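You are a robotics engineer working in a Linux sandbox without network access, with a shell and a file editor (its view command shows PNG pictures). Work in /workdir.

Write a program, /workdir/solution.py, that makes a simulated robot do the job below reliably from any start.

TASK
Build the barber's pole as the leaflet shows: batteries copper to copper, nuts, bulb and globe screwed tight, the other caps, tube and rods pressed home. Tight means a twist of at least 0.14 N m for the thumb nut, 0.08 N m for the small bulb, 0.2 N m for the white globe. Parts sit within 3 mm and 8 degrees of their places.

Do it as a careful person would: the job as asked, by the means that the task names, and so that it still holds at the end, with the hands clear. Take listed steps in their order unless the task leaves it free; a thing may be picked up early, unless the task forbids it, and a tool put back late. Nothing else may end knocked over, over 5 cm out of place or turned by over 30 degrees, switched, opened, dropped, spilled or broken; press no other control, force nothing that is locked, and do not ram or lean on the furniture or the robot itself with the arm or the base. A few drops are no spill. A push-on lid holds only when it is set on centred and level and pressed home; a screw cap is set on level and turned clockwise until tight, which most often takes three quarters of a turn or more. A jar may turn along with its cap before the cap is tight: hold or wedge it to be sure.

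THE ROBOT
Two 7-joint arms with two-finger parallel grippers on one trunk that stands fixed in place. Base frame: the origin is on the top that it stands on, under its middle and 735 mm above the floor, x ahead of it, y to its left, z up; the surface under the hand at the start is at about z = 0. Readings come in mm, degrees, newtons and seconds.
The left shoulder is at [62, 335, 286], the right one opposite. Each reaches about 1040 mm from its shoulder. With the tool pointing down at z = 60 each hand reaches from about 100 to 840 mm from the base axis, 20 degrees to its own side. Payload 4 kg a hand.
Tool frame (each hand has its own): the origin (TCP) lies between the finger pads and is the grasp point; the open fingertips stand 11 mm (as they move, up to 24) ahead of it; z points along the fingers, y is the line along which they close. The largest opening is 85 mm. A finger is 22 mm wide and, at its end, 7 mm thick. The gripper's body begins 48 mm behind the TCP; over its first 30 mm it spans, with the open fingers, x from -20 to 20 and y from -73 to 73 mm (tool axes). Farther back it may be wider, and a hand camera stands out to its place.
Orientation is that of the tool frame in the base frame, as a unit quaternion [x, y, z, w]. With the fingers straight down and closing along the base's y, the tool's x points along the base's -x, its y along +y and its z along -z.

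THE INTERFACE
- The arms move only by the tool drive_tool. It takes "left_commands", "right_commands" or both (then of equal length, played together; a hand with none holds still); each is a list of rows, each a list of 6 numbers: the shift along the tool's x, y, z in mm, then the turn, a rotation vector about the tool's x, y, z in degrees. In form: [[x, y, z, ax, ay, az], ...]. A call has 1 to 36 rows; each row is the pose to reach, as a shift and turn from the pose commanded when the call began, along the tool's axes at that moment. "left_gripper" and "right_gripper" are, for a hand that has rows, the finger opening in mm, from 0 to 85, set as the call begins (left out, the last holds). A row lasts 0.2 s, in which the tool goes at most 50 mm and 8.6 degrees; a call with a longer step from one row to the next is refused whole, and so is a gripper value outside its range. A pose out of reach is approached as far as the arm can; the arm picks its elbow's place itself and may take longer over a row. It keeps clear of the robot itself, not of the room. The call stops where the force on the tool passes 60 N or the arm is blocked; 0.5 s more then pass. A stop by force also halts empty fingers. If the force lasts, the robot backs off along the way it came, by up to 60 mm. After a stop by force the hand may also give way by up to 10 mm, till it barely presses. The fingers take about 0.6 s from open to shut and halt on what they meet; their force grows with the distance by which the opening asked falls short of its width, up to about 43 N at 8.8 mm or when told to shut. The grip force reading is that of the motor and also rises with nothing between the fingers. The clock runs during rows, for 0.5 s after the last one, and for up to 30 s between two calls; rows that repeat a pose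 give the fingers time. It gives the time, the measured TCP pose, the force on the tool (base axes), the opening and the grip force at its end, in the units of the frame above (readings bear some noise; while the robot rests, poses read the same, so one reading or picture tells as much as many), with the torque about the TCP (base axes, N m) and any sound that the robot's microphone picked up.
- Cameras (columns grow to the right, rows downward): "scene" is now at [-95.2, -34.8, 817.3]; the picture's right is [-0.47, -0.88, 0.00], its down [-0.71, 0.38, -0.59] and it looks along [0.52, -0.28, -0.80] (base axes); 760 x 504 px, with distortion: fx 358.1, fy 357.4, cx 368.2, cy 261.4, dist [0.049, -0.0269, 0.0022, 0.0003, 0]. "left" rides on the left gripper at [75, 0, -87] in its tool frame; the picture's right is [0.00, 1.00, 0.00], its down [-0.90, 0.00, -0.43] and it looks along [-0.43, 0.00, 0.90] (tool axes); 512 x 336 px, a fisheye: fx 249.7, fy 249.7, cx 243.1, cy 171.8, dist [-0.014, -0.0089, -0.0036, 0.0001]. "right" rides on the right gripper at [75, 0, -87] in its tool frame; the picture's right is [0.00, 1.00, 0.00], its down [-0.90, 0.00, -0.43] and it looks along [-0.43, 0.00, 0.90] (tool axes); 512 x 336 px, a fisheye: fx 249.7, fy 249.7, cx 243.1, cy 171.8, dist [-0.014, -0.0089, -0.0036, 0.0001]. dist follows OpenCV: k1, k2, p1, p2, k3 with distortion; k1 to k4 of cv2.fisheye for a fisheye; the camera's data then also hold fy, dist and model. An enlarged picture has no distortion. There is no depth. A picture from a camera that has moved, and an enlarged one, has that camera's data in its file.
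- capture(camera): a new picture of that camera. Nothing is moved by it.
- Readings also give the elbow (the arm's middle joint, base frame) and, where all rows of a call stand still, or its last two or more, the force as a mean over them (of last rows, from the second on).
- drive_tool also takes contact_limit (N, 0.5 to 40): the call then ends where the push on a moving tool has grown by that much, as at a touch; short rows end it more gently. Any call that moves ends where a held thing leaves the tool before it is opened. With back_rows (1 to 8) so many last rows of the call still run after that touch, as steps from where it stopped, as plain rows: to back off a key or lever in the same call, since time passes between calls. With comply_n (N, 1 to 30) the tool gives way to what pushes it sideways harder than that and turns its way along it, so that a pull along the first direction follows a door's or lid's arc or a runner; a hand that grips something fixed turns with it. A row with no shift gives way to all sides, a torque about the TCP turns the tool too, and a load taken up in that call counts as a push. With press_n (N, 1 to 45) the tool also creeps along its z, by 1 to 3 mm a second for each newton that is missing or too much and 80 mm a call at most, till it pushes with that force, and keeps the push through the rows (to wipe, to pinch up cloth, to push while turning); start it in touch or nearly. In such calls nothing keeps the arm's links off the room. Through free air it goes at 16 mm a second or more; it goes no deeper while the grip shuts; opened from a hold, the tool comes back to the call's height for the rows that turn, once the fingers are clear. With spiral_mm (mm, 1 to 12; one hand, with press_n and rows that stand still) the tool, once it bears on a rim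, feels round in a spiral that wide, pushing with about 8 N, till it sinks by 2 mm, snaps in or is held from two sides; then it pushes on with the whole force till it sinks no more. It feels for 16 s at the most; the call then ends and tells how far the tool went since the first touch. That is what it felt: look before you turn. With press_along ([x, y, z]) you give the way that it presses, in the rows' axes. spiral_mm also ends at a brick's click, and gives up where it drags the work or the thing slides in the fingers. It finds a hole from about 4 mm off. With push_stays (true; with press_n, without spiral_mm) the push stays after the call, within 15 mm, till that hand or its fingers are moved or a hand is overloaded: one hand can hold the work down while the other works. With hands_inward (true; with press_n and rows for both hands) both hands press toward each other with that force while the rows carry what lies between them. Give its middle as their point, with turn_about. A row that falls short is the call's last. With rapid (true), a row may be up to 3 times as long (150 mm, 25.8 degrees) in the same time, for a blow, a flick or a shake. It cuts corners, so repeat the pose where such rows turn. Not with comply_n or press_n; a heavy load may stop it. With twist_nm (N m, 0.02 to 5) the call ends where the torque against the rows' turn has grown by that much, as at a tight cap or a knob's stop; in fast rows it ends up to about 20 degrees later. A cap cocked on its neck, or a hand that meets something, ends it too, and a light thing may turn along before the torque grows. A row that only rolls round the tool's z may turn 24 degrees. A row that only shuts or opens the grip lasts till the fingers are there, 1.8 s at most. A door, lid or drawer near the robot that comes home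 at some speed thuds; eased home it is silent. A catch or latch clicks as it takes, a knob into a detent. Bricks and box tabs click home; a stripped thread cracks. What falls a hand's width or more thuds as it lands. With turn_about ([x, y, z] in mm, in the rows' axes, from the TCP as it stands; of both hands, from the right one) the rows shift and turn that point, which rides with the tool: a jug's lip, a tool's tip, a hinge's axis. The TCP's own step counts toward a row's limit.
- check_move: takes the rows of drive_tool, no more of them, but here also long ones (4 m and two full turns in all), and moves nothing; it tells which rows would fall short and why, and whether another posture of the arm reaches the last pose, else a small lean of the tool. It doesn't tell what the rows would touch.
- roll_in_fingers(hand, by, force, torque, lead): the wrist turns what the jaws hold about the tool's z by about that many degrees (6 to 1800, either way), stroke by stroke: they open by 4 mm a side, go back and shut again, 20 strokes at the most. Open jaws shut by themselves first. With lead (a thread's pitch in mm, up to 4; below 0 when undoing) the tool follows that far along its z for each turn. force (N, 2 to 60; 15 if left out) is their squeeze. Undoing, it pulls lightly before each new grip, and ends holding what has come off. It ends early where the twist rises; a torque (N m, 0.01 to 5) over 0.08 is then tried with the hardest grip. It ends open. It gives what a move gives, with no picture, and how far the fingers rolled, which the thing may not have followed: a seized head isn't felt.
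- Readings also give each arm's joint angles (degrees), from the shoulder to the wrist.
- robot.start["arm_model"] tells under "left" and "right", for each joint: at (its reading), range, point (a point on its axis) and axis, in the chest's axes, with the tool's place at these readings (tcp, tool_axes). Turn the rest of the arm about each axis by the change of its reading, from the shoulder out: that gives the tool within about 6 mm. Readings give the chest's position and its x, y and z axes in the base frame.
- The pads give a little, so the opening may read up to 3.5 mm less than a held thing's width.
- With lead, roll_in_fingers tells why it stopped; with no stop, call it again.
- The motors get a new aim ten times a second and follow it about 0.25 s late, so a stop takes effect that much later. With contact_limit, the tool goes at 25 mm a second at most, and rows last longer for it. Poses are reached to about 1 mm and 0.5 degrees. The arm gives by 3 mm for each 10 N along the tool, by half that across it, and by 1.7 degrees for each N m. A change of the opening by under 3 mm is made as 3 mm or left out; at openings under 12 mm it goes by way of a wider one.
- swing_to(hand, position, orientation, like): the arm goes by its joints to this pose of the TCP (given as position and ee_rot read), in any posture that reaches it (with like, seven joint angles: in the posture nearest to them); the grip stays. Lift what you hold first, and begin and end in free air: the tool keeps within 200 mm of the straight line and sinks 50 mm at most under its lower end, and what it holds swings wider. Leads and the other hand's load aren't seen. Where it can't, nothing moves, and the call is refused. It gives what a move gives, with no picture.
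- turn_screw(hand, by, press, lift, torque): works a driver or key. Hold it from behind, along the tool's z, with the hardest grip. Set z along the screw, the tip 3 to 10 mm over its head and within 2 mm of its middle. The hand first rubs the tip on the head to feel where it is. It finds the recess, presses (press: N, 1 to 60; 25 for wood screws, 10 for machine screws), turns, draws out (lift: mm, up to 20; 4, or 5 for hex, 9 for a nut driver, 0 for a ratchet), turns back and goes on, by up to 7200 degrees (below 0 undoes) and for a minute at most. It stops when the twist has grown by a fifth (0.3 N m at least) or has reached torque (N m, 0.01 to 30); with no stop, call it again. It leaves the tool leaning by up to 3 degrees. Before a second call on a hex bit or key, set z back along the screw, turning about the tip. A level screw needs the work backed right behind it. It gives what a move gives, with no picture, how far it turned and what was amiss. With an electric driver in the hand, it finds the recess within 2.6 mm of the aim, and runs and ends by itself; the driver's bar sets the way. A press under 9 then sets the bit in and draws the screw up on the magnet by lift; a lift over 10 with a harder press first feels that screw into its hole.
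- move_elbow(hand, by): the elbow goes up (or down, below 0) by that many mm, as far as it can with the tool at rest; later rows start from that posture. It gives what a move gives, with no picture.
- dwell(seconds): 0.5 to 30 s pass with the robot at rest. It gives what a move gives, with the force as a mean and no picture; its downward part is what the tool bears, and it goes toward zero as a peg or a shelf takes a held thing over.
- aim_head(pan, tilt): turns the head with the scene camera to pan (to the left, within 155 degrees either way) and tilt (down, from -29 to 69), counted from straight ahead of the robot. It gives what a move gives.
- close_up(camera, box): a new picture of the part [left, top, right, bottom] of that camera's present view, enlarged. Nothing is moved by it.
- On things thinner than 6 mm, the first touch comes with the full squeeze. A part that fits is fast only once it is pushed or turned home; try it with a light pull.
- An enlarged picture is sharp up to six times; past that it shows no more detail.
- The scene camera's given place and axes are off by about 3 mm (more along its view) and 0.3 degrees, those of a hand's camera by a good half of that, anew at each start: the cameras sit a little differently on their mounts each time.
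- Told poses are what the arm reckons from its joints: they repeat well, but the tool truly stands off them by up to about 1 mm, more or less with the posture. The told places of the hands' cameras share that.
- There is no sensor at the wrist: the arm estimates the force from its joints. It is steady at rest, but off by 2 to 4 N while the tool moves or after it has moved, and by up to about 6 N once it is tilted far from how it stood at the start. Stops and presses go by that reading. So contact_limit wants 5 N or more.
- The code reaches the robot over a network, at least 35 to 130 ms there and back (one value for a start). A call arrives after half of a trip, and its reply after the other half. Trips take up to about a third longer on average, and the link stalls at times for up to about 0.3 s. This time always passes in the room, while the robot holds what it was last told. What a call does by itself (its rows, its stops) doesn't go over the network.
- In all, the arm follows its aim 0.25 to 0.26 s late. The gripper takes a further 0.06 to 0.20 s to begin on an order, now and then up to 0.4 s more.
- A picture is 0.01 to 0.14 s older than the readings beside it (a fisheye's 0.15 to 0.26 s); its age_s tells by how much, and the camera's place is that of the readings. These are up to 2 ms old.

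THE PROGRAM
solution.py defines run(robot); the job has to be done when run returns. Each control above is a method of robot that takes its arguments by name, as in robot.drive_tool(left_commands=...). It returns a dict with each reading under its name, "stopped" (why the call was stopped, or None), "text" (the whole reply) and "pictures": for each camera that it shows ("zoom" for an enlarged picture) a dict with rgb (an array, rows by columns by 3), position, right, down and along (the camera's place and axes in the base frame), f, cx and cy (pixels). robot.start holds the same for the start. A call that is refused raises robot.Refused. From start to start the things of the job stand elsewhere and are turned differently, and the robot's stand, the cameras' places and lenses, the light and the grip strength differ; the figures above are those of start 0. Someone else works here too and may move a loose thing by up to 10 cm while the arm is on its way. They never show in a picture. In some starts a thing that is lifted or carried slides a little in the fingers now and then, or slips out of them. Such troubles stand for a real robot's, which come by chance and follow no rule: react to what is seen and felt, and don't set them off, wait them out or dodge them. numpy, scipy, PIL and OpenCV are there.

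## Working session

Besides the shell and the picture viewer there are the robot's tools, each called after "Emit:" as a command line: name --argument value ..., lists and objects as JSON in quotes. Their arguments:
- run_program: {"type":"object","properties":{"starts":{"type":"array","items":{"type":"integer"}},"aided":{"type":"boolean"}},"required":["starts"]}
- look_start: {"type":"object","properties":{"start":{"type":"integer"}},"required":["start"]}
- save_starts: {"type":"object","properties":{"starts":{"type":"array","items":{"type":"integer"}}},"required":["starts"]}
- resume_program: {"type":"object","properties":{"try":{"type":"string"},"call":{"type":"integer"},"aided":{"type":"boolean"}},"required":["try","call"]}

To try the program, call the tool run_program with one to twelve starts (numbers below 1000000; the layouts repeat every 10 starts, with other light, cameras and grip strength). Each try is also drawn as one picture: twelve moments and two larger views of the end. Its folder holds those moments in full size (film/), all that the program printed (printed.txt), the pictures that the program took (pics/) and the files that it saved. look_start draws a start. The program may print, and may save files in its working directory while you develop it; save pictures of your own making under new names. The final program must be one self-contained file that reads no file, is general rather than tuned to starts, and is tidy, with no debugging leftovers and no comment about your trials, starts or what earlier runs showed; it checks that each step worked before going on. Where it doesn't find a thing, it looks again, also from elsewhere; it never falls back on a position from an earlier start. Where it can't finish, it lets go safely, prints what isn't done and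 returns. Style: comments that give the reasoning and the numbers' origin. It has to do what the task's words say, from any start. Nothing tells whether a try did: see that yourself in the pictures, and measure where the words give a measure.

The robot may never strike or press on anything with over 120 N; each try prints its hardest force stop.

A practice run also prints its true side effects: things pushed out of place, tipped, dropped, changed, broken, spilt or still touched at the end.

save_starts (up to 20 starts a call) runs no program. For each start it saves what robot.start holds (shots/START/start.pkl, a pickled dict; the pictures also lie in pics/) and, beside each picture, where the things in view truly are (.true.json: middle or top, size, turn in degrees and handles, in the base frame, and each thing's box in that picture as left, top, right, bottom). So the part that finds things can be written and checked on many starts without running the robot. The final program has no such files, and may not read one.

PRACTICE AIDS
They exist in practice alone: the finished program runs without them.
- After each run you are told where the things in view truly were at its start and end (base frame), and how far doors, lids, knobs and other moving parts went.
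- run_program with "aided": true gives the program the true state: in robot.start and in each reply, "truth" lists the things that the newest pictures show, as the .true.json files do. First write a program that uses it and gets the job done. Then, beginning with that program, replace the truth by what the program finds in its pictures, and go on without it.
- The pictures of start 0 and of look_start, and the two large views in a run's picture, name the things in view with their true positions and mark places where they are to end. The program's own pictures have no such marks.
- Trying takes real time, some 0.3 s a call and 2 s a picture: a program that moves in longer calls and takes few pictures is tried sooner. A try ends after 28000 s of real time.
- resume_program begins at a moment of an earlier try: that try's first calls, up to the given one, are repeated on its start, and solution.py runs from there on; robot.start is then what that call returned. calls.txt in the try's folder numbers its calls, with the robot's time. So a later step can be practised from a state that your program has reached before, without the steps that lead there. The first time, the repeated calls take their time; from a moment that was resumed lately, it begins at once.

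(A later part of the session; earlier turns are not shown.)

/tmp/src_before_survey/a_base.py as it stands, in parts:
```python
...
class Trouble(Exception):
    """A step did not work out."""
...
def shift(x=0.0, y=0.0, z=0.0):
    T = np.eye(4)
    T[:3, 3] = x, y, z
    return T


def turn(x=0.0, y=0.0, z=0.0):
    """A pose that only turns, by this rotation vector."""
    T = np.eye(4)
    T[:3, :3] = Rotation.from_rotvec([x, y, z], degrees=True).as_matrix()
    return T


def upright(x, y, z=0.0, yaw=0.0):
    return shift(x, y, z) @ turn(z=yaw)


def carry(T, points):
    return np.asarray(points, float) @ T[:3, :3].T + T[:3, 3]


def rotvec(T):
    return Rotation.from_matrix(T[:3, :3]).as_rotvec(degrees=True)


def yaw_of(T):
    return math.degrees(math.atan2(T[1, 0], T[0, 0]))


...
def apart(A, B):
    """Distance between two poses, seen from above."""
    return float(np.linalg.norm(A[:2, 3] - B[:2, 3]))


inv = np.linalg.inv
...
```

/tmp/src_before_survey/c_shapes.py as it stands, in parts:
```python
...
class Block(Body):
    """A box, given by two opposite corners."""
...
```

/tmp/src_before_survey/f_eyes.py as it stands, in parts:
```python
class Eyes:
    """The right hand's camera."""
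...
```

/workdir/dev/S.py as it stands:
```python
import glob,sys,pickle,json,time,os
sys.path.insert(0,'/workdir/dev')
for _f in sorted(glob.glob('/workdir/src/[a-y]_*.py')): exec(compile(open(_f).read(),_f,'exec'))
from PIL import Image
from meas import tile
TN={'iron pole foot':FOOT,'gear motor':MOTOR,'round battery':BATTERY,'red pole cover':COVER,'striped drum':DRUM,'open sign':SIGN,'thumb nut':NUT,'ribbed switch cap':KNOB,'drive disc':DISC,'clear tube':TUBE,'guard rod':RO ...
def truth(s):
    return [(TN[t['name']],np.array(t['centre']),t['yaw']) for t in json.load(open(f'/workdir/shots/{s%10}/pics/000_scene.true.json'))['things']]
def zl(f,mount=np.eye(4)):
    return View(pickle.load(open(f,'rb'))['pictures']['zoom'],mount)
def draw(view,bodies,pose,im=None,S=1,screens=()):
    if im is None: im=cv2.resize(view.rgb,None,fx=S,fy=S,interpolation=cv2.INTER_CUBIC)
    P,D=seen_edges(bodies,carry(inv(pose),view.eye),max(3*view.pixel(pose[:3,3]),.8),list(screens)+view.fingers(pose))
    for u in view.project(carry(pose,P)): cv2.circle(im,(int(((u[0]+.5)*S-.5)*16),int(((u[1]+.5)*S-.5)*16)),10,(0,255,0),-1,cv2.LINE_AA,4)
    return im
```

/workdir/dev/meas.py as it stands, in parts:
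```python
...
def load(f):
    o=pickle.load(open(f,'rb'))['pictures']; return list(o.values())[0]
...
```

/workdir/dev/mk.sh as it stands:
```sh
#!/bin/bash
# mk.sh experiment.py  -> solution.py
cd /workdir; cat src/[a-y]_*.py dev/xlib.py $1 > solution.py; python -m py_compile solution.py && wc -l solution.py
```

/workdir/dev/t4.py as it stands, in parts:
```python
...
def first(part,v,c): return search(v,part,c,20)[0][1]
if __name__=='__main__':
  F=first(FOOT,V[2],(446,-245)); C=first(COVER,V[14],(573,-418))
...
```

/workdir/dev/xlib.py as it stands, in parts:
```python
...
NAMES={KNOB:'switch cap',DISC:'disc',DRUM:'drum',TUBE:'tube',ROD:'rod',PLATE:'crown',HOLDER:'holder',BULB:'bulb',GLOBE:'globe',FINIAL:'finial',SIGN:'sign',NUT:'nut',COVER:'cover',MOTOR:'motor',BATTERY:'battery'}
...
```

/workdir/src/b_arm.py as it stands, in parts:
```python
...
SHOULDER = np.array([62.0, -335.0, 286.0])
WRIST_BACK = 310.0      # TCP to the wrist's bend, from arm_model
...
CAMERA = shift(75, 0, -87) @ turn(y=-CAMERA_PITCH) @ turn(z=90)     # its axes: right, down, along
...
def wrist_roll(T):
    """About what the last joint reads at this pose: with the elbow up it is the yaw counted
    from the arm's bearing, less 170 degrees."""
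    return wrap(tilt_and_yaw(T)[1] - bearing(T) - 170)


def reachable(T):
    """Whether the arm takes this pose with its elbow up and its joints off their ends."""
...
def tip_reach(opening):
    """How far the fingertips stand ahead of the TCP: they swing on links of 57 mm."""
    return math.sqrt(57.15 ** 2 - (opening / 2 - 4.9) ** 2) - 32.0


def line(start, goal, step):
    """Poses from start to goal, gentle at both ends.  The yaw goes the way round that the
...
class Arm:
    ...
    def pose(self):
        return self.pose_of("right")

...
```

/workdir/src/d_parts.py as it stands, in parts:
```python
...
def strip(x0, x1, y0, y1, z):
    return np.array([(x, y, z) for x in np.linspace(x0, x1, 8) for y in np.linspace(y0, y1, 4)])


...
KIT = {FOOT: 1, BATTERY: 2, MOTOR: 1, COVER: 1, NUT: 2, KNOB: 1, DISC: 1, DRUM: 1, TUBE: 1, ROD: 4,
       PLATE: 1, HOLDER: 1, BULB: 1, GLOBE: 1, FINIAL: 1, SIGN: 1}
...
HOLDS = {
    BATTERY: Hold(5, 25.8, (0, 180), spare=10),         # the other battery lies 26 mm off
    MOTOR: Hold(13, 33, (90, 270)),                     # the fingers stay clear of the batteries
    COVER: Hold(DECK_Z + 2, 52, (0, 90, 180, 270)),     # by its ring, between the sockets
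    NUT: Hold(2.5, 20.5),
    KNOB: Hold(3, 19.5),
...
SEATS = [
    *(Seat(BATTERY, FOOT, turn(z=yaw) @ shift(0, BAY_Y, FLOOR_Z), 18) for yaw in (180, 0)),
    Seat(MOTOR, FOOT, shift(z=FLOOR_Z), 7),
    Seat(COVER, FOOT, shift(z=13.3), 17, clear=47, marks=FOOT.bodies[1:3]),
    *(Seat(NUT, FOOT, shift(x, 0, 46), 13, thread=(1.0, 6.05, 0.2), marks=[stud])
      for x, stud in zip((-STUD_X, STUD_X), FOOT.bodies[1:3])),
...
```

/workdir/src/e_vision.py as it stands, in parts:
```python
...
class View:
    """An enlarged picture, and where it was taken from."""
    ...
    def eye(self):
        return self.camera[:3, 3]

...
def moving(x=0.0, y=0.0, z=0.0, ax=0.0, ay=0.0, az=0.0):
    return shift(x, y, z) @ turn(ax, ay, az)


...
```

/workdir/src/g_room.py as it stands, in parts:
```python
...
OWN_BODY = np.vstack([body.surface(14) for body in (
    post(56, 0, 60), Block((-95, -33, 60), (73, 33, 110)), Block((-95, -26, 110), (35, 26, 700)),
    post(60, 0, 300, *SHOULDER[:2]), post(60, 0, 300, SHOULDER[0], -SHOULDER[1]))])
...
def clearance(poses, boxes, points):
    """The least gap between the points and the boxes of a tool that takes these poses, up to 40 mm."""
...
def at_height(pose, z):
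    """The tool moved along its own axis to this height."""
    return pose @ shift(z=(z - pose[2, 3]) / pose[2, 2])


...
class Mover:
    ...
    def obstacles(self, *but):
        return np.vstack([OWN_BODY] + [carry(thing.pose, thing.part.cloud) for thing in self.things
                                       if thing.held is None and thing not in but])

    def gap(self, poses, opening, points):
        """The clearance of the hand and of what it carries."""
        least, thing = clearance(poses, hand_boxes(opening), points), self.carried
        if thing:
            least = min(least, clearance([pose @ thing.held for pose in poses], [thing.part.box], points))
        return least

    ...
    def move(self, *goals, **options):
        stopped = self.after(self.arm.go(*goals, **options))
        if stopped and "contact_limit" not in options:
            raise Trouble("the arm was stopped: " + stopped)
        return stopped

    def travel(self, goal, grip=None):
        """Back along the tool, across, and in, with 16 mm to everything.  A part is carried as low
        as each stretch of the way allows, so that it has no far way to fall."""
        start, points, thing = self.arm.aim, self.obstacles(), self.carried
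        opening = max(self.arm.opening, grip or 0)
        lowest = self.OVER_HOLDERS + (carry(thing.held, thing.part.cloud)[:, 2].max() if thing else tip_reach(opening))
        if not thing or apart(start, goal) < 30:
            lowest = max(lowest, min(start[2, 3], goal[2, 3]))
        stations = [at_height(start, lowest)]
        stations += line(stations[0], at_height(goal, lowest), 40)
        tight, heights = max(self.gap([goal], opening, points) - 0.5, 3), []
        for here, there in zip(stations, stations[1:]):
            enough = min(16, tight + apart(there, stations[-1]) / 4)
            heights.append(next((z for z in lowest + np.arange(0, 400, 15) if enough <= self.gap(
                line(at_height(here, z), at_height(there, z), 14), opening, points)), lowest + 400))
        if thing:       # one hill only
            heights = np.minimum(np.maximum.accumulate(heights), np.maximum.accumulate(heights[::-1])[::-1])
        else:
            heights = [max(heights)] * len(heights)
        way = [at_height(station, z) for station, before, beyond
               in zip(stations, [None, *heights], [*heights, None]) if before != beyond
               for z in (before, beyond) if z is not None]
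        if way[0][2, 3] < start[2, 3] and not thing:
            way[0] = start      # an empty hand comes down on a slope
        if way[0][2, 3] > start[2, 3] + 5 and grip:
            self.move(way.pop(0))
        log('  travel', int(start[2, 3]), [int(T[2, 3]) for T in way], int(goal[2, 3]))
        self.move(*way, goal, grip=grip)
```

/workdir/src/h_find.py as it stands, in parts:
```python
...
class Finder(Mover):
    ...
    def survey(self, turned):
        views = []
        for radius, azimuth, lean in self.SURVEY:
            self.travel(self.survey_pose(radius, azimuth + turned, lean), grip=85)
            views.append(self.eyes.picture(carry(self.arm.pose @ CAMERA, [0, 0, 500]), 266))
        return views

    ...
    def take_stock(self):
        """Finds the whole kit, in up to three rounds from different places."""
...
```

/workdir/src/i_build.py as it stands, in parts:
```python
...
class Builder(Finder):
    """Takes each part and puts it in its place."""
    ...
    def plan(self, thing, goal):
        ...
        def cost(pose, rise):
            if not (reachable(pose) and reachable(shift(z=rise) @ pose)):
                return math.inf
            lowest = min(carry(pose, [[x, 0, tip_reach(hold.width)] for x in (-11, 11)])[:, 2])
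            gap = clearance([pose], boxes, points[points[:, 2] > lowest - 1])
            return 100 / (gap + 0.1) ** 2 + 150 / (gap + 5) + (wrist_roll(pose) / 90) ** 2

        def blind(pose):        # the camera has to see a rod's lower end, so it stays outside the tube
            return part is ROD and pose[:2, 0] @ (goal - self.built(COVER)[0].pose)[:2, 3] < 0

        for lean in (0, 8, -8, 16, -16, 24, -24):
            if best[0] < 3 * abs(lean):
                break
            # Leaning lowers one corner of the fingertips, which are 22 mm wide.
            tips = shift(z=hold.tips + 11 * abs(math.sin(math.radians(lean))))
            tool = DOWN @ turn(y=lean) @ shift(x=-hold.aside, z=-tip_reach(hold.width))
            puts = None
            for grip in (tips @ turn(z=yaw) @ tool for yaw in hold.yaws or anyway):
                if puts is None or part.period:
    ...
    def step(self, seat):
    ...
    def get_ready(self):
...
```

```bash
cd /workdir/dev; cat > fake.py <<'EOF'
from S import *
import S
G=vars(S)
LOGS=[]
def log(*a): LOGS.append(' '.join(map(str,a)))
def rep(*a): pass
def tru(*a): return ''
G.update(log=log,rep=rep,tru=tru,NAMES={p:p.name for p in KIT})
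PARTS={p.name:p for p in KIT}
class Fake:
    class Refused(Exception): pass
    def __init__(s,layout):
        s.start=pickle.load(open(f'/workdir/shots/{layout}/start.pkl','rb')); s.now=dict(s.start); s.n=0
        s.T=shift(*s.now['right_position']); s.T[:3,:3]=Rotation.from_quat(s.now['right_ee_rot']).as_matrix(); s.w=85; s.t=0; s.b=None; s.worst={}; s.label=''; s.high=0
    def reply(s,**k):
        s.n+=1; s.now=dict(s.now,right_position=s.T[:3,3].tolist(),right_ee_rot=Rotation.from_matrix(s.T[:3,:3]).as_quat().tolist(),right_grip_width=s.w,stopped=None,clock=s.t,heard='',text=''); s.now.update(k); return s.now
    def drive_tool(s,right_commands=None,left_commands=None,right_gripper=None,**k):
        if right_commands is None: return s.reply()
        assert len(right_commands)<=36
        if right_gripper is not None:
            s.w=right_gripper
            for t in s.b.things:
                if t.part in HOLDS:
                    h=HOLDS[t.part]; pose=s.T@t.held if t.held is not None else t.pose
                    if np.linalg.norm(carry(pose,[0,0,h.tips])-carry(s.T,[0,0,tip_reach(h.width)]))<12: s.w=max(s.w,h.width)
        last=np.eye(4); T0=s.T
        for r in right_commands:
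            M=moving(*r); d=inv(last)@M; rv=rotvec(d); last=M
            assert np.linalg.norm(d[:3,3])<=50.01,d
            assert np.linalg.norm(rv)<=8.61 or (np.linalg.norm(rv[:2])<.1 and abs(rv[2])<=24),rv
            s.T=T0@M; s.t+=0.2 if 'contact_limit' not in k else max(.2,np.linalg.norm(d[:3,3])/25)
            if not reachable(s.T): s.worst[s.label+' unreach']=1
            if np.linalg.norm(d[:3,3])>9 and s.b.things:
                near=[t for t in s.b.things if t.held is None and apart(t.pose,s.T)<12 and not t.built]
                g=s.b.gap([s.T],s.w,s.b.obstacles(*near)); s.worst[s.label]=min(s.worst.get(s.label,99),g)
        s.t+=0.5
        return s.reply(heard='snap' if 'press_n' in k else '')
    def swing_to(s,hand,position,orientation,like):
        s.T=shift(*position); s.T[:3,:3]=Rotation.from_quat(orientation).as_matrix(); return s.reply()
    def roll_in_fingers(s,**k): s.t+=8; return s.reply(stopped='the twist at the wrist rose to the torque asked for')
class V:
    def __init__(s,eye): s.eye=eye
def play(layout,lay):
    G.update(fit=lambda v,b,p,**k:(p,.9),fit_mount=lambda v,b,p:(np.eye(4),p))
    Eyes.picture=lambda s,p,h:V((s.arm.pose@CAMERA)[:3,3])
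    def search(v,part,centre,radius,count=4,rest=None):
        return [(0.9,upright(x,y,part.rest,w)) for n,x,y,w in lay if n==part.name and math.hypot(x-centre[0],y-centre[1])<radius]
    G['search']=search
    r=Fake(layout); b=Builder(r); r.b=b; b.get_ready()
    for k,seat in enumerate(SEATS):
        r.label='%d'%k; b.step(seat)
    return r
if __name__=='__main__':
    L=json.load(open('layouts.json'))
    for l in sys.argv[1:]:
        t=time.time(); LOGS.clear()
        try:
            r=play(int(l),L[l]); print(l,'cpu %.0f sim %.0f calls %d'%(time.time()-t,r.t,r.n),{k:round(v) for k,v in r.worst.items() if v<9})
        except Trouble as x: print(l,'TROUBLE',x)
        print('   ',' | '.join(s.strip() for s in LOGS if s.startswith(' rolls') or (s.startswith(' plan') and (' lean 0' not in s or int(s.split()[1])>45))))
        open(f'/tmp/fake{l}.log','w').write('\n'.join(LOGS))
EOF
cat > t15.py <<'EOF'
from fake import *
out={}
for s in map(int,sys.argv[2:]):
    vs=[View(o['pictures']['zoom'],np.eye(4)) for o in pickle.load(open(f'/workdir/runs/007_start{s}/survey.pkl','rb'))]
    b=Builder(Fake(s%10)); b.survey=lambda t:vs; LOGS.clear(); b.take_stock()
    err=[min(np.linalg.norm(t.pose[:2,3]-c[:2]) for t in b.things if t.part is p) for p,c,y in truth(s)]
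    print(s,'max err %.1f'%max(err),' '.join(l.split()[1]+l.split('[')[0].split()[-1] for l in LOGS[-6:]))
    out[s%10]=[(t.part.name,*t.pose[:2,3].round(1),round(yaw_of(t.pose))) for t in b.things]
json.dump(out,open(sys.argv[1],'w'))
EOF
(python t15.py /tmp/a.json 10 11 12 14 & python t15.py /tmp/b.json 15 16 19; wait); python -c "
import json; d=json.load(open('/tmp/a.json')); d.update(json.load(open('/tmp/b.json'))); json.dump(d,open('layouts.json','w'))"; (python fake.py 0 1 2 4 >/tmp/a.out & python fake.py 5 6 9 >/tmp/b.out; wait); cat /tmp/a.out /tmp/b.out
```

```text
15 max err 4.8 0.82battery 0.81battery 0.60rod 0.58rod 0.56rod 0.50rod
16 max err 5.3 0.94battery 0.92rod 0.88rod 0.88battery 0.81rod 0.77sign
19 max err 5.8 0.78battery 0.66battery 0.57rod 0.53rod 0.53rod 0.51rod
10 max err 3.1 0.89bulb 0.86rod 0.79rod 0.73rod 0.65battery 0.62battery
11 max err 2.0 0.80rod 0.80battery 0.77rod 0.74rod 0.73rod 0.48battery
12 max err 3.1 0.81battery 0.78battery 0.67rod 0.55rod 0.54rod 0.52rod
14 max err 4.8 0.88rod 0.87rod 0.84battery 0.83rod 0.81rod 0.79battery
0 cpu 11 sim 721 calls 330 {' unreach': 1, '3': 6, '4': 5, '5': 5, '9': 0, '10': 2, '10 unreach': 1, '11 unreach': 1, '11': 6, '12': 6, '13': 6, '17': 0, '18': 5, '19': 0}
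    rolls -140 140 | rolls -140 140 | plan 70 lean 8 rolls -118 -144 | plan 68 lean 8 rolls -118 -144 | plan 67 lean 8 rolls -129 -144 | rolls -140 140 | rolls -140 140 | plan 93 lean 24 rolls -18 32 | plan 92 lean 24 rolls -18 32 | plan 90 lean 24 rolls -18 32
1 cpu 13 sim 726 calls 330 {' unreach': 1, '3': 6, '4': 5, '5': 5, '9': 0, '10': 2, '10 unreach': 1, '11': 8, '12': 8, '13': 6, '17': 0, '19': 0}
    rolls -140 140 | rolls -140 140 | plan 32 lean 8 rolls 63 62 | plan 32 lean 8 rolls 63 62 | plan 32 lean 8 rolls 63 62 | plan 66 lean 16 rolls 15 16 | plan 65 lean 16 rolls 15 16 | plan 69 lean 16 rolls 15 16 | plan 65 lean 8 rolls 27 139 | plan 67 lean 8 rolls 27 139 | plan 64 lean 8 rolls 27 139 | rolls -140 140 | rolls -140 140 | plan 93 lean 24 rolls -19 34 | plan 92 lean 24 rolls -19 34 | plan 90 lean 24 rolls -19 34
2 cpu 12 sim 741 calls 331 {' unreach': 1, '3': 6, '4': 5, '5': 5, '6': 6, '9': 0, '10': 6, '10 unreach': 1, '11 unreach': 1, '11': 6, '12': 8, '13': 1, '13 unreach': 1, '15': 6, '16': 6, '17': 0, '18': 5, '19': 0}
    rolls -140 140 | rolls -140 140 | plan 55 lean 16 rolls 34 34 | plan 55 lean 16 rolls 34 34 | plan 55 lean 16 rolls 34 34 | rolls -140 140 | rolls -140 140 | plan 93 lean 24 rolls -23 22 | plan 92 lean 24 rolls -23 22 | plan 92 lean 24 rolls -23 22
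4 cpu 11 sim 725 calls 328 {' unreach': 1, '3': 6, '4': 5, '5': 5, '9': 0, '10': 6, '11': 6, '12': 6, '13': 8, '13 unreach': 1, '15': 6, '16': 6, '17': 0, '18': 5, '19': 0}
    rolls -140 140 | rolls -140 140 | plan 58 lean 8 rolls -72 140 | plan 57 lean 8 rolls 63 140 | plan 56 lean 8 rolls 63 140 | rolls -140 140 | rolls -140 140 | plan 92 lean 24 rolls -12 29 | plan 92 lean 24 rolls -12 29 | plan 90 lean 24 rolls -12 29
5 cpu 12 sim 728 calls 329 {' unreach': 1, '0': 6, '1': 0, '3': 6, '4': 5, '5': 5, '9': 0, '10': 4, '10 unreach': 1, '11 unreach': 1, '11': 6, '12': 6, '13': 6, '17': 0, '19': 0}
    plan 57 lean 8 rolls -28 129 | plan 58 lean 8 rolls -28 129 | plan 53 lean 8 rolls -28 129 | plan 68 lean 16 rolls -33 -63 | plan 63 lean 16 rolls -33 -63 | plan 62 lean 16 rolls -33 -63 | rolls -140 140 | rolls -140 140 | rolls -140 140 | rolls -140 140 | plan 94 lean 24 rolls -2 29 | plan 94 lean 24 rolls -2 29 | plan 93 lean 24 rolls -2 29
6 cpu 11 sim 732 calls 330 {' unreach': 1, '0': 6, '3': 6, '4': 5, '5': 5, '7': 5, '9': 0, '10': 4, '11': 8, '11 unreach': 1, '12': 6, '12 unreach': 1, '13': 6, '15': 6, '16': 6, '17': 0, '18': 5, '19': 0}
    rolls -140 140 | rolls -140 140 | rolls -140 140 | rolls -140 140 | plan 92 lean 24 rolls -12 24 | plan 92 lean 24 rolls -12 24 | plan 90 lean 24 rolls -12 24
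9 cpu 11 sim 723 calls 330 {' unreach': 1, '3': 6, '4': 5, '5': 5, '6': 6, '9': 0, '10': 4, '10 unreach': 1, '11 unreach': 1, '11': 6, '12': 8, '13': 6, '15': 6, '16': 6, '17': 0, '18': 5, '19': 0}
    rolls -140 140 | rolls -140 140 | plan 32 lean 8 rolls 43 40 | plan 31 lean 8 rolls 43 40 | plan 31 lean 8 rolls 43 40 | rolls -140 140 | rolls -140 140 | plan 94 lean 24 rolls -37 28 | plan 92 lean 24 rolls -37 28 | plan 91 lean 24 rolls -37 28
```

```bash
cd /workdir/dev; python - <<'EOF'
import re
s=open('fake.py').read()
s=s.replace("""            if not reachable(s.T): s.worst[s.label+' unreach']=1
""","""            if not reachable(s.T) and s.label: s.worst[s.label+' unreach']=1; log('    UNREACH',s.T[:3,3].round(),'roll %.0f'%wrist_roll(s.T),'span %.0f'%np.linalg.norm(carry(s.T,[0,0,-WRIST_BACK])-SHOULDER))
""")
s=s.replace("""s.worst[s.label]=min(s.worst.get(s.label,99),g)
""","""s.worst[s.label]=min(s.worst.get(s.label,99),g)
                if g<4.5: log('    TIGHT %.1f'%g,s.T[:3,3].round(),'w %.0f'%s.w,bool(s.b.carried),[t.part.name for t in s.b.things if t.held is None and t not in near and s.b.gap([s.T],s.w,carry(t.pose,t.part.cloud))<4.5])
""")
open('fake.py','w').write(s)
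EOF
(python fake.py 2 >/dev/null & python fake.py 5 >/dev/null; wait); grep -v 'close look\|in hand\|sight\|marks\|stock\|still there\|inspect\|steer\|plan' /tmp/fake2.log | awk '/== 9 /,0' | cut -c1-150 | head -110;  grep -v 'close look\|in hand\|sight\|marks\|stock\|still there\|inspect\|steer\|plan' /tmp/fake5.log | awk '/== 1 /,/== 2 /' | cut -c1-150
```

```text
== 9 the clear tube #163 t369
  travel 240 [240, 238] 163
  travel 163 [223, 223] 277
  travel 277 [277, 212] 197
  travel 162 [197, 197, 212, 212, 227, 227, 362, 362] 357
    TIGHT 0.0 [ 418. -206.  207.] w 68 False ['striped drum']
== 10 the guard rod #175 t399
  travel 251 [251, 249] 159
  travel 159 [219, 219] 259
    UNREACH [ 175. -111.  533.] roll 117 span 611
    UNREACH [ 175. -111.  575.] roll 117 span 650
    UNREACH [ 175. -111.  596.] roll 117 span 669
  travel 259 [596] 221
    UNREACH [ 156. -107.  596.] roll 112 span 667
    UNREACH [ 117. -101.  596.] roll 103 span 665
    UNREACH [ 97. -97. 596.] roll 98 span 665
    UNREACH [ 97. -97. 575.] roll 98 span 646
    UNREACH [ 97. -97. 534.] roll 98 span 607
  travel 207 [598, 598, 358, 358, 238, 238, 223, 223] 228
    UNREACH [ 97. -97. 533.] roll 98 span 607
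    UNREACH [ 97. -97. 576.] roll 98 span 647
    UNREACH [ 97. -97. 598.] roll 98 span 667
    UNREACH [ 106. -100.  598.] roll 100 span 666
    UNREACH [ 114. -103.  598.] roll 102 span 666
    UNREACH [ 114. -103.  578.] roll 102 span 647
    UNREACH [ 114. -103.  538.] roll 102 span 610
    UNREACH [ 369. -199.  228.] roll 145 span 426
    UNREACH [ 369. -199.  228.] roll 146 span 429
    UNREACH [ 369. -199.  228.] roll 147 span 432
    UNREACH [ 369. -199.  219.] roll 147 span 427
    UNREACH [ 369. -199.  218.] roll 147 span 426
    UNREACH [ 369. -199.  217.] roll 147 span 425
    UNREACH [ 369. -199.  215.] roll 147 span 424
    UNREACH [ 369. -199.  213.] roll 147 span 423
    UNREACH [ 369. -199.  211.] roll 147 span 422
    UNREACH [ 369. -199.  209.] roll 147 span 421
    UNREACH [ 369. -199.  207.] roll 147 span 420
    UNREACH [ 369. -199.  206.] roll 147 span 419
    UNREACH [ 369. -199.  204.] roll 147 span 418
    UNREACH [ 369. -199.  203.] roll 147 span 418
    UNREACH [ 369. -199.  203.] roll 147 span 418
    UNREACH [ 369. -199.  203.] roll 147 span 418
    UNREACH [ 369. -199.  203.] roll 147 span 418
    UNREACH [ 369. -199.  203.] roll 147 span 418
    UNREACH [ 369. -199.  203.] roll 147 span 418
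    UNREACH [ 369. -199.  203.] roll 147 span 418
    UNREACH [ 369. -199.  203.] roll 147 span 418
    UNREACH [ 370. -200.  218.] roll 147 span 427
    UNREACH [ 372. -201.  248.] roll 147 span 445
    UNREACH [ 373. -201.  263.] roll 147 span 455
== 11 the guard rod #192 t433
  travel 263 [264, 264] 159
    UNREACH [ 373. -201.  264.] roll 147 span 456
  travel 159 [174, 174] 259
  travel 259 [259, 221] 221
  travel 207 [208, 208, 343, 343, 358, 358, 388, 388, 373, 373, 238, 238] 228
== 12 the guard rod #209 t469
  travel 263 [264, 264] 159
  travel 158 [218, 218] 259
  travel 259 [259, 221] 221
  travel 207 [208, 208, 223, 223, 403, 403, 388, 388, 373, 373] 228
== 13 the guard rod #225 t499
  travel 263 [264, 264] 159
  travel 158 [158, 158] 259
    UNREACH [  61. -140.  521.] roll -0 span 578
    UNREACH [  61. -140.  561.] roll -0 span 616
    UNREACH [  61. -140.  601.] roll -0 span 655
    UNREACH [  61. -140.  621.] roll -0 span 674
  travel 259 [621] 221
    UNREACH [  62. -136.  621.] roll -4 span 675
    UNREACH [  64. -126.  621.] roll -11 span 678
    UNREACH [  67. -117.  621.] roll -18 span 681
    UNREACH [  69. -108.  621.] roll -25 span 684
    UNREACH [ 71. -98. 621.] roll -32 span 687
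    UNREACH [ 73. -89. 621.] roll -39 span 691
    UNREACH [ 75. -79. 621.] roll -46 span 694
    UNREACH [ 77. -70. 621.] roll -53 span 698
    TIGHT 0.8 [ 77. -70. 621.] w 20 False []
    UNREACH [ 78. -65. 621.] roll -57 span 699
    UNREACH [ 78. -65. 599.] roll -57 span 679
    UNREACH [ 78. -65. 554.] roll -57 span 638
    UNREACH [ 78. -65. 510.] roll -57 span 599
  travel 207 [608, 608, 253, 253, 223, 223] 228
    UNREACH [ 78. -65. 541.] roll -57 span 627
    UNREACH [ 78. -65. 586.] roll -57 span 667
    UNREACH [ 78. -65. 608.] roll -57 span 687
    UNREACH [ 88. -68. 608.] roll -53 span 687
    UNREACH [ 97. -70. 608.] roll -49 span 686
    UNREACH [ 97. -70. 586.] roll -49 span 666
    UNREACH [ 97. -70. 542.] roll -49 span 625
== 14 the blue top plate #242 t535
  travel 263 [263, 263] 314
  travel 314 [314, 246] 156
  travel 155 [155, 71] 71
  travel 50 [85, 85, 100, 100, 190, 190, 280, 280] 267
== 15 the lamp holder #254 t558
  travel 276 [276, 276] 335
  travel 335 [335, 268] 133
  travel 132 [132, 75] 75
  travel 62 [97, 97, 172, 172, 292, 292, 307, 307] 293
== 16 the bulb #266 t581
  travel 288 [288, 288] 347
  travel 347 [347, 285] 135
  travel 135 [135, 89] 89
  travel 73 [93, 93, 153, 153, 213, 213, 288, 288, 303, 303] 302
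 rolls -140 140
== 17 the white globe #287 t634
  travel 321 [321, 321] 334
  travel 334 [334, 254] 149
  travel 149 [149, 106] 106
== 1 the battery #31 t65
  travel 82 [112, 112] 133
  travel 133 [133, 133] 134
  travel 134 [134, 76] 76
  travel 52 [88, 88, 103, 103, 118, 118, 103, 103, 88, 88] 75
    TIGHT 0.0 [ 442. -233.   62.] w 35 False ['battery']
== 2 the motor #43 t92
```

```bash
cd /workdir; python - <<'EOF'
f='src/g_room.py'
s=open(f).read(); i=s.index('    def travel(self')
s=s[:i]+'''    def route(self, corners, goal, opening, points, dearest):
        """Cuts the level way through the corners into stretches, and raises each till it has 16 mm
        to everything (less near its ends, if those have less).  Returns what it costs by length and
        height, and its poses; nothing, if it costs more than dearest."""
        stations, bends, lowest = corners[:1], [], corners[0][2, 3]
        for corner in corners[1:]:
            stations = stations + line(stations[-1], corner, 40)
            bends.append(len(stations) - 1)
        first, last = (self.gap([pose], opening, points) - 0.5 for pose in (self.arm.aim, goal))
        heights, cost = [], 0.0
        for here, there in zip(stations, stations[1:]):
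            enough = min(16, max(first, 10) + apart(here, stations[0]) / 4, max(last, 3) + apart(there, stations[-1]) / 4)
            for z in lowest + np.arange(0, 400, 15):
                price = (apart(here, there) + 1) * (z - lowest + 100)
                if cost + price > dearest:
                    return None
                if self.gap(line(at_height(here, z), at_height(there, z), 14), opening, points) >= enough:
                    break
            else:
                return None
            heights.append(z)
            cost += price
        if self.carried:        # one hill only
            heights = np.minimum(np.maximum.accumulate(heights), np.maximum.accumulate(heights[::-1])[::-1])
        else:
            heights = [max(heights)] * len(heights)
        return cost, [at_height(station, z) for k, (station, before, beyond)
                      in enumerate(zip(stations, [None, *heights], [*heights, None])) if before != beyond or k in bends
                      for z in dict.fromkeys((before, beyond)) if z is not None]

    def travel(self, goal, grip=None):
        """Back along the tool, across, and in.  A part is carried low, and round what is tall rather
        than over it, so that it has no far way to fall."""
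        start, points, thing = self.arm.aim, self.obstacles(), self.carried
        opening = max(self.arm.opening, grip or 0)
        lowest = self.OVER_HOLDERS + (carry(thing.held, thing.part.cloud)[:, 2].max() if thing else tip_reach(opening))
        if not thing or apart(start, goal) < 30:
            lowest = max(lowest, min(start[2, 3], goal[2, 3]))
        first, last = at_height(start, lowest), at_height(goal, lowest)
        best = self.route([first, last], goal, opening, points, math.inf)
        if not best or thing and max(pose[2, 3] for pose in best[1]) > max(start[2, 3], goal[2, 3]) + 60:
            for end, azimuth in itertools.product([last] if best else [last, first], range(0, 360, 45)):
                beside = shift(*carry(turn(z=azimuth), [110, 0, 0])) @ end
                if reachable(beside):
                    best = self.route([first, beside, last], goal, opening, points, best[0] if best else math.inf) or best
        if not best:
            raise Trouble("the hand finds no free way")
        way = best[1]
        if way[0][2, 3] < start[2, 3] and not thing:
            way[0] = start      # an empty hand comes down on a slope
        if way[0][2, 3] > start[2, 3] + 5 and grip:
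            self.move(way.pop(0))
        log('  travel', int(start[2, 3]), [int(T[2, 3]) for T in way], int(goal[2, 3]))
        self.move(*way, goal, grip=grip)
'''
s=s.replace("Block((-95, -26, 110), (35, 26, 700))","Block((-95, -22, 110), (30, 22, 700))")
open(f,'w').write(s)
EOF
cd dev; sed -i "s/if not reachable(s.T) and s.label:/if not reachable(s.T) and s.label and not 145<=abs(wrist_roll(s.T))<150:/" fake.py
(python fake.py 0 1 2 4 >/tmp/a.out & python fake.py 5 6 9 >/tmp/b.out; wait); grep -h '^[0-9]' /tmp/a.out /tmp/b.out; for l in 2 5; do grep  'travel\|==\|TIGHT\|UNREACH' /tmp/fake$l.log | awk '/== 10 /,/== 14 /' | cut -c1-130; done;  grep  'travel\|==\|TIGHT\|UNREACH' /tmp/fake5.log | awk '/== 17 /,0' | cut -c1-130
```

```text
0 cpu 14 sim 721 calls 330 {'3': 6, '4': 5, '5': 5, '9': 0, '10': 2, '11': 6, '12': 6, '13': 6, '15': 6, '17': 0, '18': 5, '19': 0}
1 cpu 19 sim 722 calls 329 {'3': 6, '4': 5, '5': 5, '6': 6, '9': 0, '10': 2, '11': 8, '12': 8, '13': 6, '15': 6, '16': 6, '17': 0, '18': 5, '19': 0}
2 cpu 17 sim 730 calls 329 {'3': 6, '4': 5, '5': 5, '6': 6, '9': 0, '10': 6, '11': 6, '12': 6, '13': 6, '15': 6, '16': 6, '17': 0, '18': 5, '19': 0}
4 cpu 13 sim 720 calls 328 {'3': 6, '4': 5, '5': 5, '7': 5, '9': 0, '10': 6, '11': 6, '12': 6, '13': 6, '17': 0, '18': 5, '19': 0}
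5 cpu 16 sim 728 calls 330 {'0': 6, '1': 0, '3': 6, '4': 5, '5': 5, '9': 0, '10': 4, '11': 8, '12': 6, '13': 6, '15': 6, '16': 6, '17': 0, '18': 5, '19': 0}
6 cpu 15 sim 721 calls 328 {'0': 6, '3': 6, '4': 5, '5': 5, '9': 0, '10': 4, '11': 6, '12': 6, '13': 6, '15': 6, '16': 6, '17': 0, '18': 5, '19': 0}
9 cpu 15 sim 720 calls 330 {'3': 6, '4': 5, '5': 5, '6': 6, '7': 5, '9': 0, '10': 4, '10 unreach': 1, '11': 8, '12': 8, '13': 6, '15': 6, '16': 6, '17': 0, '18': 5, '19': 0}
== 10 the guard rod #175 t399
  travel 251 [251, 249] 159
  travel 159 [219, 219] 259
  travel 259 [259, 221] 221
  travel 207 [223, 223, 343, 343, 238, 238, 238, 223, 223] 228
== 11 the guard rod #191 t427
  travel 262 [264, 264] 159
  travel 159 [174, 174] 259
  travel 259 [259, 221] 221
  travel 207 [208, 208, 358, 358, 328, 328, 253, 253, 253, 223, 223] 228
== 12 the guard rod #208 t463
  travel 263 [264, 264] 159
  travel 158 [218, 218] 259
  travel 259 [259, 221] 221
  travel 207 [208, 208, 223, 223, 223, 238, 238, 373, 373, 238, 238] 228
== 13 the guard rod #224 t493
  travel 263 [264, 264] 159
  travel 159 [159, 159] 259
  travel 259 [259, 221, 221] 221
  travel 207 [208, 208, 238, 238, 253, 253, 223, 223] 228
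== 14 the blue top plate #240 t523
== 10 the guard rod #174 t395
  travel 251 [251, 249] 159
  travel 158 [203, 203] 259
  travel 259 [259, 221] 221
  travel 207 [208, 208, 223, 223] 228
    TIGHT 4.2 [ 434. -211.  218.] w 19 False ['clear tube']
== 11 the guard rod #190 t422
  travel 263 [264, 264] 159
  travel 159 [219, 219] 259
  travel 259 [259, 221, 221] 221
  travel 207 [343, 343, 358, 358, 238, 238, 238, 223, 223] 228
== 12 the guard rod #206 t456
  travel 263 [264, 264] 159
  travel 158 [188, 188] 259
  travel 259 [259, 221] 221
  travel 207 [208, 208, 223, 223, 238, 238, 373, 373, 223, 223] 228
== 13 the guard rod #224 t490
  travel 263 [264, 264] 159
  travel 158 [203, 203] 259
  travel 259 [259, 221] 221
  travel 207 [208, 208, 238, 238, 253, 253, 223, 223] 228
== 14 the blue top plate #240 t518
== 17 the white globe #285 t616
  travel 321 [321, 321] 334
  travel 334 [334, 254] 149
  travel 149 [149, 106] 106
  travel 53 [88, 88, 223, 223, 268, 268, 328, 328, 343, 343] 329
    TIGHT 0.0 [ 482. -213.  279.] w 69 False ['bulb']
== 18 the brass finial #306 t674
  travel 336 [336, 336] 394
  travel 394 [394, 325] 115
  travel 115 [115, 70] 70
  travel 47 [82, 82, 157, 157, 232, 232, 307, 307, 352, 352, 337, 337] 337
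== 19 the sign #318 t698
  travel 356 [356, 354] 219
  travel 218 [218, 208] 163
  travel 163 [163, 145] 85
  travel 74 [83, 83, 98, 98, 128, 128, 143, 143, 128, 128] 112
    TIGHT 2.3 [ 534. -164.  103.] w 60 True ['blue top plate']
    TIGHT 0.0 [ 538. -161.   97.] w 69 False ['sign']
```

```bash
cd /workdir; python - <<'EOF'
def sub(f,a,b,n=1):
    s=open(f).read(); assert s.count(a)>=1,(f,a); open(f,'w').write(s.replace(a,b) if n==0 else s.replace(a,b,n))
f='src/i_build.py'
sub(f,"gap = clearance([pose], boxes, points[points[:, 2] > lowest - 1])","gap = clearance([pose, shift(z=26) @ pose], boxes, points[points[:, 2] > lowest - 1])")
sub(f,"for lean in (0, 8, -8, 16, -16, 24, -24):","for lean in (0, 8, -8, 16, -16, 24, -24, 32, -32):")
EOF
cd dev; python fake.py 5; grep  'travel\|==\|TIGHT\|UNREACH' /tmp/fake5.log | awk '/== 19 /,0' | cut -c1-130; cd ..; dev/mk.sh x/e14.py
```

```text
5 cpu 18 sim 727 calls 330 {'0': 6, '1': 0, '3': 6, '4': 5, '5': 5, '9': 0, '10': 4, '11': 8, '12': 6, '13': 6, '15': 6, '16': 6, '17': 0, '18': 5, '19': 0}
    plan 57 lean 8 rolls -28 129 | plan 58 lean 8 rolls -28 129 | plan 53 lean 8 rolls -28 129 | plan 68 lean 16 rolls -33 -63 | plan 63 lean 16 rolls -33 -63 | plan 62 lean 16 rolls -33 -63 | rolls -140 140 | rolls -140 140 | rolls -140 140 | rolls -140 140 | plan 118 lean 32 rolls -1 27 | plan 119 lean 32 rolls -1 27 | plan 118 lean 32 rolls -1 27
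== 19 the sign #318 t698
  travel 356 [356, 354] 219
  travel 218 [218, 208] 163
  travel 163 [163, 145] 85
  travel 74 [84, 84, 144, 144, 129, 129] 112
    TIGHT 0.3 [ 541. -158.   97.] w 69 False ['sign']
1396 solution.py
```

Emit:
run_program --starts '[21,27,23]' --aided true

```text
start 21: the program crashed; ended at 36 s after 20 calls; force stops 0; side effects: none; picture: runs/026_start21/film.png
truly, at the start (base frame, mm): iron pole foot middle [436.0, -248.0, 30.0], turned 140.0 degrees; gear motor middle [606.0, -224.0, 24.0], turned 136.0 degrees; round battery middle [649.0, -601.0, 19.0], turned 132.0 degrees; round battery middle [688.0, -566.0, 19.0], turned 132.0 degrees; red pole cover middle [571.0, -430.0, 23.0], turned 119.0 degrees; striped drum middle [293.0, -307.0, 70.0], turned 120.0 degrees; open sign middle [217.0, 137.0, 25.0], turned 126.0 degrees; thumb nut middle [677.0, -270.0, 7.0], turned 168.0 degrees; thumb nut middle [693.0, -326.0, 7.0], turned 125.0 degrees; ribbed switch cap middle [324.0, 94.0, 8.0], turned 123.0 degrees; drive disc middle [763.0, -457.0, 15.0], turned 157.0 degrees; clear tube middle [156.0, -254.0, 80.0], turned 162.0 degrees; guard rod middle [202.0, -74.0, 92.0], turned 134.0 degrees; guard rod middle [174.0, -45.0, 92.0], turned 134.0 degrees; guard rod middle [146.0, -16.0, 92.0], turned 134.0 degrees; guard rod middle [118.0, 12.0, 92.0], turned 134.0 degrees
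truly, at the end (base frame, mm): iron pole foot middle [436.0, -248.0, 30.0], turned 140.0 degrees; gear motor middle [606.0, -224.0, 24.0], turned 136.0 degrees; round battery middle [649.0, -601.0, 19.0], turned 132.0 degrees; round battery middle [688.0, -566.0, 19.0], turned 132.0 degrees; red pole cover middle [571.0, -430.0, 23.0], turned 119.0 degrees; striped drum middle [293.0, -307.0, 70.0], turned 120.0 degrees; open sign middle [217.0, 137.0, 25.0], turned 126.0 degrees; thumb nut middle [677.0, -270.0, 7.0], turned 168.0 degrees; thumb nut middle [693.0, -326.0, 7.0], turned 125.0 degrees; ribbed switch cap middle [324.0, 94.0, 8.0], turned 123.0 degrees; drive disc middle [763.0, -457.0, 15.0], turned 157.0 degrees; clear tube middle [156.0, -254.0, 80.0], turned 162.0 degrees; guard rod middle [202.0, -74.0, 92.0], turned 134.0 degrees; guard rod middle [174.0, -45.0, 92.0], turned 134.0 degrees; guard rod middle [146.0, -16.0, 92.0], turned 134.0 degrees; guard rod middle [118.0, 12.0, 92.0], turned 134.0 degrees
Traceback (most recent call last):
  File "solution.py", line 1389, in run
    b=Builder(Counted(robot)); b.get_ready(); T={t.part:t for t in b.things}; T[FOOT].built=False
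                               ~~~~~~~~~~~^^
  File "solution.py", line 1339, in get_ready
    self.take_stock()
    ~~~~~~~~~~~~~~~^^
  File "solution.py", line 991, in take_stock
    for score, part, pose in self.sightings(self.survey(turned), wanted):
                             ~~~~~~~~~~~~~~^^^^^^^^^^^^^^^^^^^^^^^^^^^^^
  File "solution.py", line 981, in sightings
    search(view, part, view.eye[:2], 0.6 * (view.eye[2] - part.level) + 10, KIT[part] + 2)]
    ~~~~~~^^^^^^^^^^^^^^^^^^^^^^^^^^^^^^^^^^^^^^^^^^^^^^^^^^^^^^^^^^^^^^^^^^^^^^^^^^^^^^^^
  File "solution.py", line 729, in search
    for pose in rough_places(view, part, centre, radius, count, part.rest if rest is None else rest):
                ~~~~~~~~~~~~^^^^^^^^^^^^^^^^^^^^^^^^^^^^^^^^^^^^^^^^^^^^^^^^^^^^^^^^^^^^^^^^^^^^^^^^
  File "solution.py", line 705, in rough_places
    score = score * (0.2 + 0.8 * gather(name, carry(turn(z=yaw), patch), 1))
                                 ~~~~~~^^^^^^^^^^^^^^^^^^^^^^^^^^^^^^^^^^^^
  File "solution.py", line 694, in gather
    np.add.at(kernel, (cells[:, 1], cells[:, 0]), weights / len(points))
    ~~~~~~~~~^^^^^^^^^^^^^^^^^^^^^^^^^^^^^^^^^^^^^^^^^^^^^^^^^^^^^^^^^^^
IndexError: index 37 is out of bounds for axis 0 with size 37

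start 27: the program crashed; ended at 36 s after 20 calls; force stops 0; side effects: none; picture: runs/026_start27/film.png
truly, at the start (base frame, mm): iron pole foot middle [371.0, -171.0, 30.0], turned 126.0 degrees; gear motor middle [587.0, -114.0, 24.0], turned 130.0 degrees; round battery middle [695.0, -444.0, 19.0], turned 162.0 degrees; round battery middle [711.0, -395.0, 19.0], turned 162.0 degrees; red pole cover middle [519.0, -351.0, 23.0], turned 135.0 degrees; striped drum middle [205.0, -73.0, 70.0], turned 164.0 degrees; open sign middle [187.0, 251.0, 25.0], turned 109.0 degrees; thumb nut middle [631.0, -265.0, 7.0], turned 157.0 degrees; thumb nut middle [643.0, -161.0, 7.0], turned 112.0 degrees; ribbed switch cap middle [328.0, 181.0, 8.0], turned 141.0 degrees; drive disc middle [675.0, -226.0, 15.0], turned 153.0 degrees; clear tube middle [202.0, -219.0, 80.0], turned 147.0 degrees; guard rod middle [138.0, 14.0, 92.0], turned 136.0 degrees; guard rod middle [109.0, 42.0, 92.0], turned 136.0 degrees; guard rod middle [81.0, 70.0, 92.0], turned 136.0 degrees; guard rod middle [52.0, 98.0, 92.0], turned 136.0 degrees
truly, at the end (base frame, mm): iron pole foot middle [371.0, -171.0, 30.0], turned 126.0 degrees; gear motor middle [587.0, -114.0, 24.0], turned 130.0 degrees; round battery middle [695.0, -444.0, 19.0], turned 162.0 degrees; round battery middle [711.0, -395.0, 19.0], turned 162.0 degrees; red pole cover middle [519.0, -351.0, 23.0], turned 135.0 degrees; striped drum middle [205.0, -73.0, 70.0], turned 164.0 degrees; open sign middle [187.0, 251.0, 25.0], turned 109.0 degrees; thumb nut middle [631.0, -265.0, 7.0], turned 157.0 degrees; thumb nut middle [643.0, -161.0, 7.0], turned 112.0 degrees; ribbed switch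 cap middle [328.0, 181.0, 8.0], turned 141.0 degrees; drive disc middle [675.0, -226.0, 15.0], turned 153.0 degrees; clear tube middle [202.0, -219.0, 80.0], turned 147.0 degrees; guard rod middle [138.0, 14.0, 92.0], turned 136.0 degrees; guard rod middle [109.0, 42.0, 92.0], turned 136.0 degrees; guard rod middle [81.0, 70.0, 92.0], turned 136.0 degrees; guard rod middle [52.0, 98.0, 92.0], turned 136.0 degrees
Traceback (most recent call last):
  File "solution.py", line 1389, in run
    b=Builder(Counted(robot)); b.get_ready(); T={t.part:t for t in b.things}; T[FOOT].built=False
                               ~~~~~~~~~~~^^
  File "solution.py", line 1339, in get_ready
    self.take_stock()
    ~~~~~~~~~~~~~~~^^
  File "solution.py", line 991, in take_stock
    for score, part, pose in self.sightings(self.survey(turned), wanted):
                             ~~~~~~~~~~~~~~^^^^^^^^^^^^^^^^^^^^^^^^^^^^^
  File "solution.py", line 981, in sightings
    search(view, part, view.eye[:2], 0.6 * (view.eye[2] - part.level) + 10, KIT[part] + 2)]
    ~~~~~~^^^^^^^^^^^^^^^^^^^^^^^^^^^^^^^^^^^^^^^^^^^^^^^^^^^^^^^^^^^^^^^^^^^^^^^^^^^^^^^^
  File "solution.py", line 729, in search
    for pose in rough_places(view, part, centre, radius, count, part.rest if rest is None else rest):
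                ~~~~~~~~~~~~^^^^^^^^^^^^^^^^^^^^^^^^^^^^^^^^^^^^^^^^^^^^^^^^^^^^^^^^^^^^^^^^^^^^^^^^
  File "solution.py", line 705, in rough_places
    score = score * (0.2 + 0.8 * gather(name, carry(turn(z=yaw), patch), 1))
                                 ~~~~~~^^^^^^^^^^^^^^^^^^^^^^^^^^^^^^^^^^^^
  File "solution.py", line 694, in gather
    np.add.at(kernel, (cells[:, 1], cells[:, 0]), weights / len(points))
    ~~~~~~~~~^^^^^^^^^^^^^^^^^^^^^^^^^^^^^^^^^^^^^^^^^^^^^^^^^^^^^^^^^^^
IndexError: index 37 is out of bounds for axis 0 with size 37

start 23: the program crashed; ended at 37 s after 20 calls; force stops 0; side effects: none; picture: runs/026_start23/film.png
truly, at the start (base frame, mm): iron pole foot middle [406.0, -203.0, 30.0], turned 133.0 degrees; gear motor middle [640.0, -184.0, 24.0], turned 158.0 degrees; round battery middle [720.0, -504.0, 19.0], turned 153.0 degrees; round battery middle [743.0, -458.0, 19.0], turned 153.0 degrees; red pole cover middle [536.0, -370.0, 23.0], turned 136.0 degrees; striped drum middle [287.0, -300.0, 70.0], turned 159.0 degrees; open sign middle [206.0, 148.0, 25.0], turned 152.0 degrees; thumb nut middle [588.0, -220.0, 7.0], turned 102.0 degrees; thumb nut middle [623.0, -256.0, 7.0], turned 148.0 degrees; ribbed switch cap middle [271.0, 187.0, 8.0], turned 146.0 degrees; drive disc middle [723.0, -252.0, 15.0], turned 142.0 degrees; clear tube middle [171.0, -157.0, 80.0], turned 169.0 degrees; guard rod middle [148.0, 25.0, 92.0], turned 132.0 degrees; guard rod middle [121.0, 55.0, 92.0], turned 132.0 degrees; guard rod middle [94.0, 84.0, 92.0], turned 132.0 degrees; guard rod middle [67.0, 114.0, 92.0], turned 132.0 degrees
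truly, at the end (base frame, mm): iron pole foot middle [406.0, -203.0, 30.0], turned 133.0 degrees; gear motor middle [640.0, -184.0, 24.0], turned 158.0 degrees; round battery middle [720.0, -504.0, 19.0], turned 153.0 degrees; round battery middle [743.0, -458.0, 19.0], turned 153.0 degrees; red pole cover middle [536.0, -370.0, 23.0], turned 136.0 degrees; striped drum middle [287.0, -300.0, 70.0], turned 159.0 degrees; open sign middle [206.0, 148.0, 25.0], turned 152.0 degrees; thumb nut middle [588.0, -220.0, 7.0], turned 102.0 degrees; thumb nut middle [623.0, -256.0, 7.0], turned 148.0 degrees; ribbed switch cap middle [271.0, 187.0, 8.0], turned 146.0 degrees; drive disc middle [723.0, -252.0, 15.0], turned 142.0 degrees; clear tube middle [171.0, -157.0, 80.0], turned 169.0 degrees; guard rod middle [148.0, 25.0, 92.0], turned 132.0 degrees; guard rod middle [121.0, 55.0, 92.0], turned 132.0 degrees; guard rod middle [94.0, 84.0, 92.0], turned 132.0 degrees; guard rod middle [67.0, 114.0, 92.0], turned 132.0 degrees
Traceback (most recent call last):
  File "solution.py", line 1389, in run
    b=Builder(Counted(robot)); b.get_ready(); T={t.part:t for t in b.things}; T[FOOT].built=False
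                               ~~~~~~~~~~~^^
  File "solution.py", line 1339, in get_ready
    self.take_stock()
    ~~~~~~~~~~~~~~~^^
  File "solution.py", line 991, in take_stock
    for score, part, pose in self.sightings(self.survey(turned), wanted):
                             ~~~~~~~~~~~~~~^^^^^^^^^^^^^^^^^^^^^^^^^^^^^
  File "solution.py", line 981, in sightings
    search(view, part, view.eye[:2], 0.6 * (view.eye[2] - part.level) + 10, KIT[part] + 2)]
    ~~~~~~^^^^^^^^^^^^^^^^^^^^^^^^^^^^^^^^^^^^^^^^^^^^^^^^^^^^^^^^^^^^^^^^^^^^^^^^^^^^^^^^
  File "solution.py", line 729, in search
    for pose in rough_places(view, part, centre, radius, count, part.rest if rest is None else rest):
                ~~~~~~~~~~~~^^^^^^^^^^^^^^^^^^^^^^^^^^^^^^^^^^^^^^^^^^^^^^^^^^^^^^^^^^^^^^^^^^^^^^^^
  File "solution.py", line 705, in rough_places
    score = score * (0.2 + 0.8 * gather(name, carry(turn(z=yaw), patch), 1))
                                 ~~~~~~^^^^^^^^^^^^^^^^^^^^^^^^^^^^^^^^^^^^
  File "solution.py", line 694, in gather
    np.add.at(kernel, (cells[:, 1], cells[:, 0]), weights / len(points))
    ~~~~~~~~~^^^^^^^^^^^^^^^^^^^^^^^^^^^^^^^^^^^^^^^^^^^^^^^^^^^^^^^^^^^
IndexError: index 37 is out of bounds for axis 0 with size 37
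```

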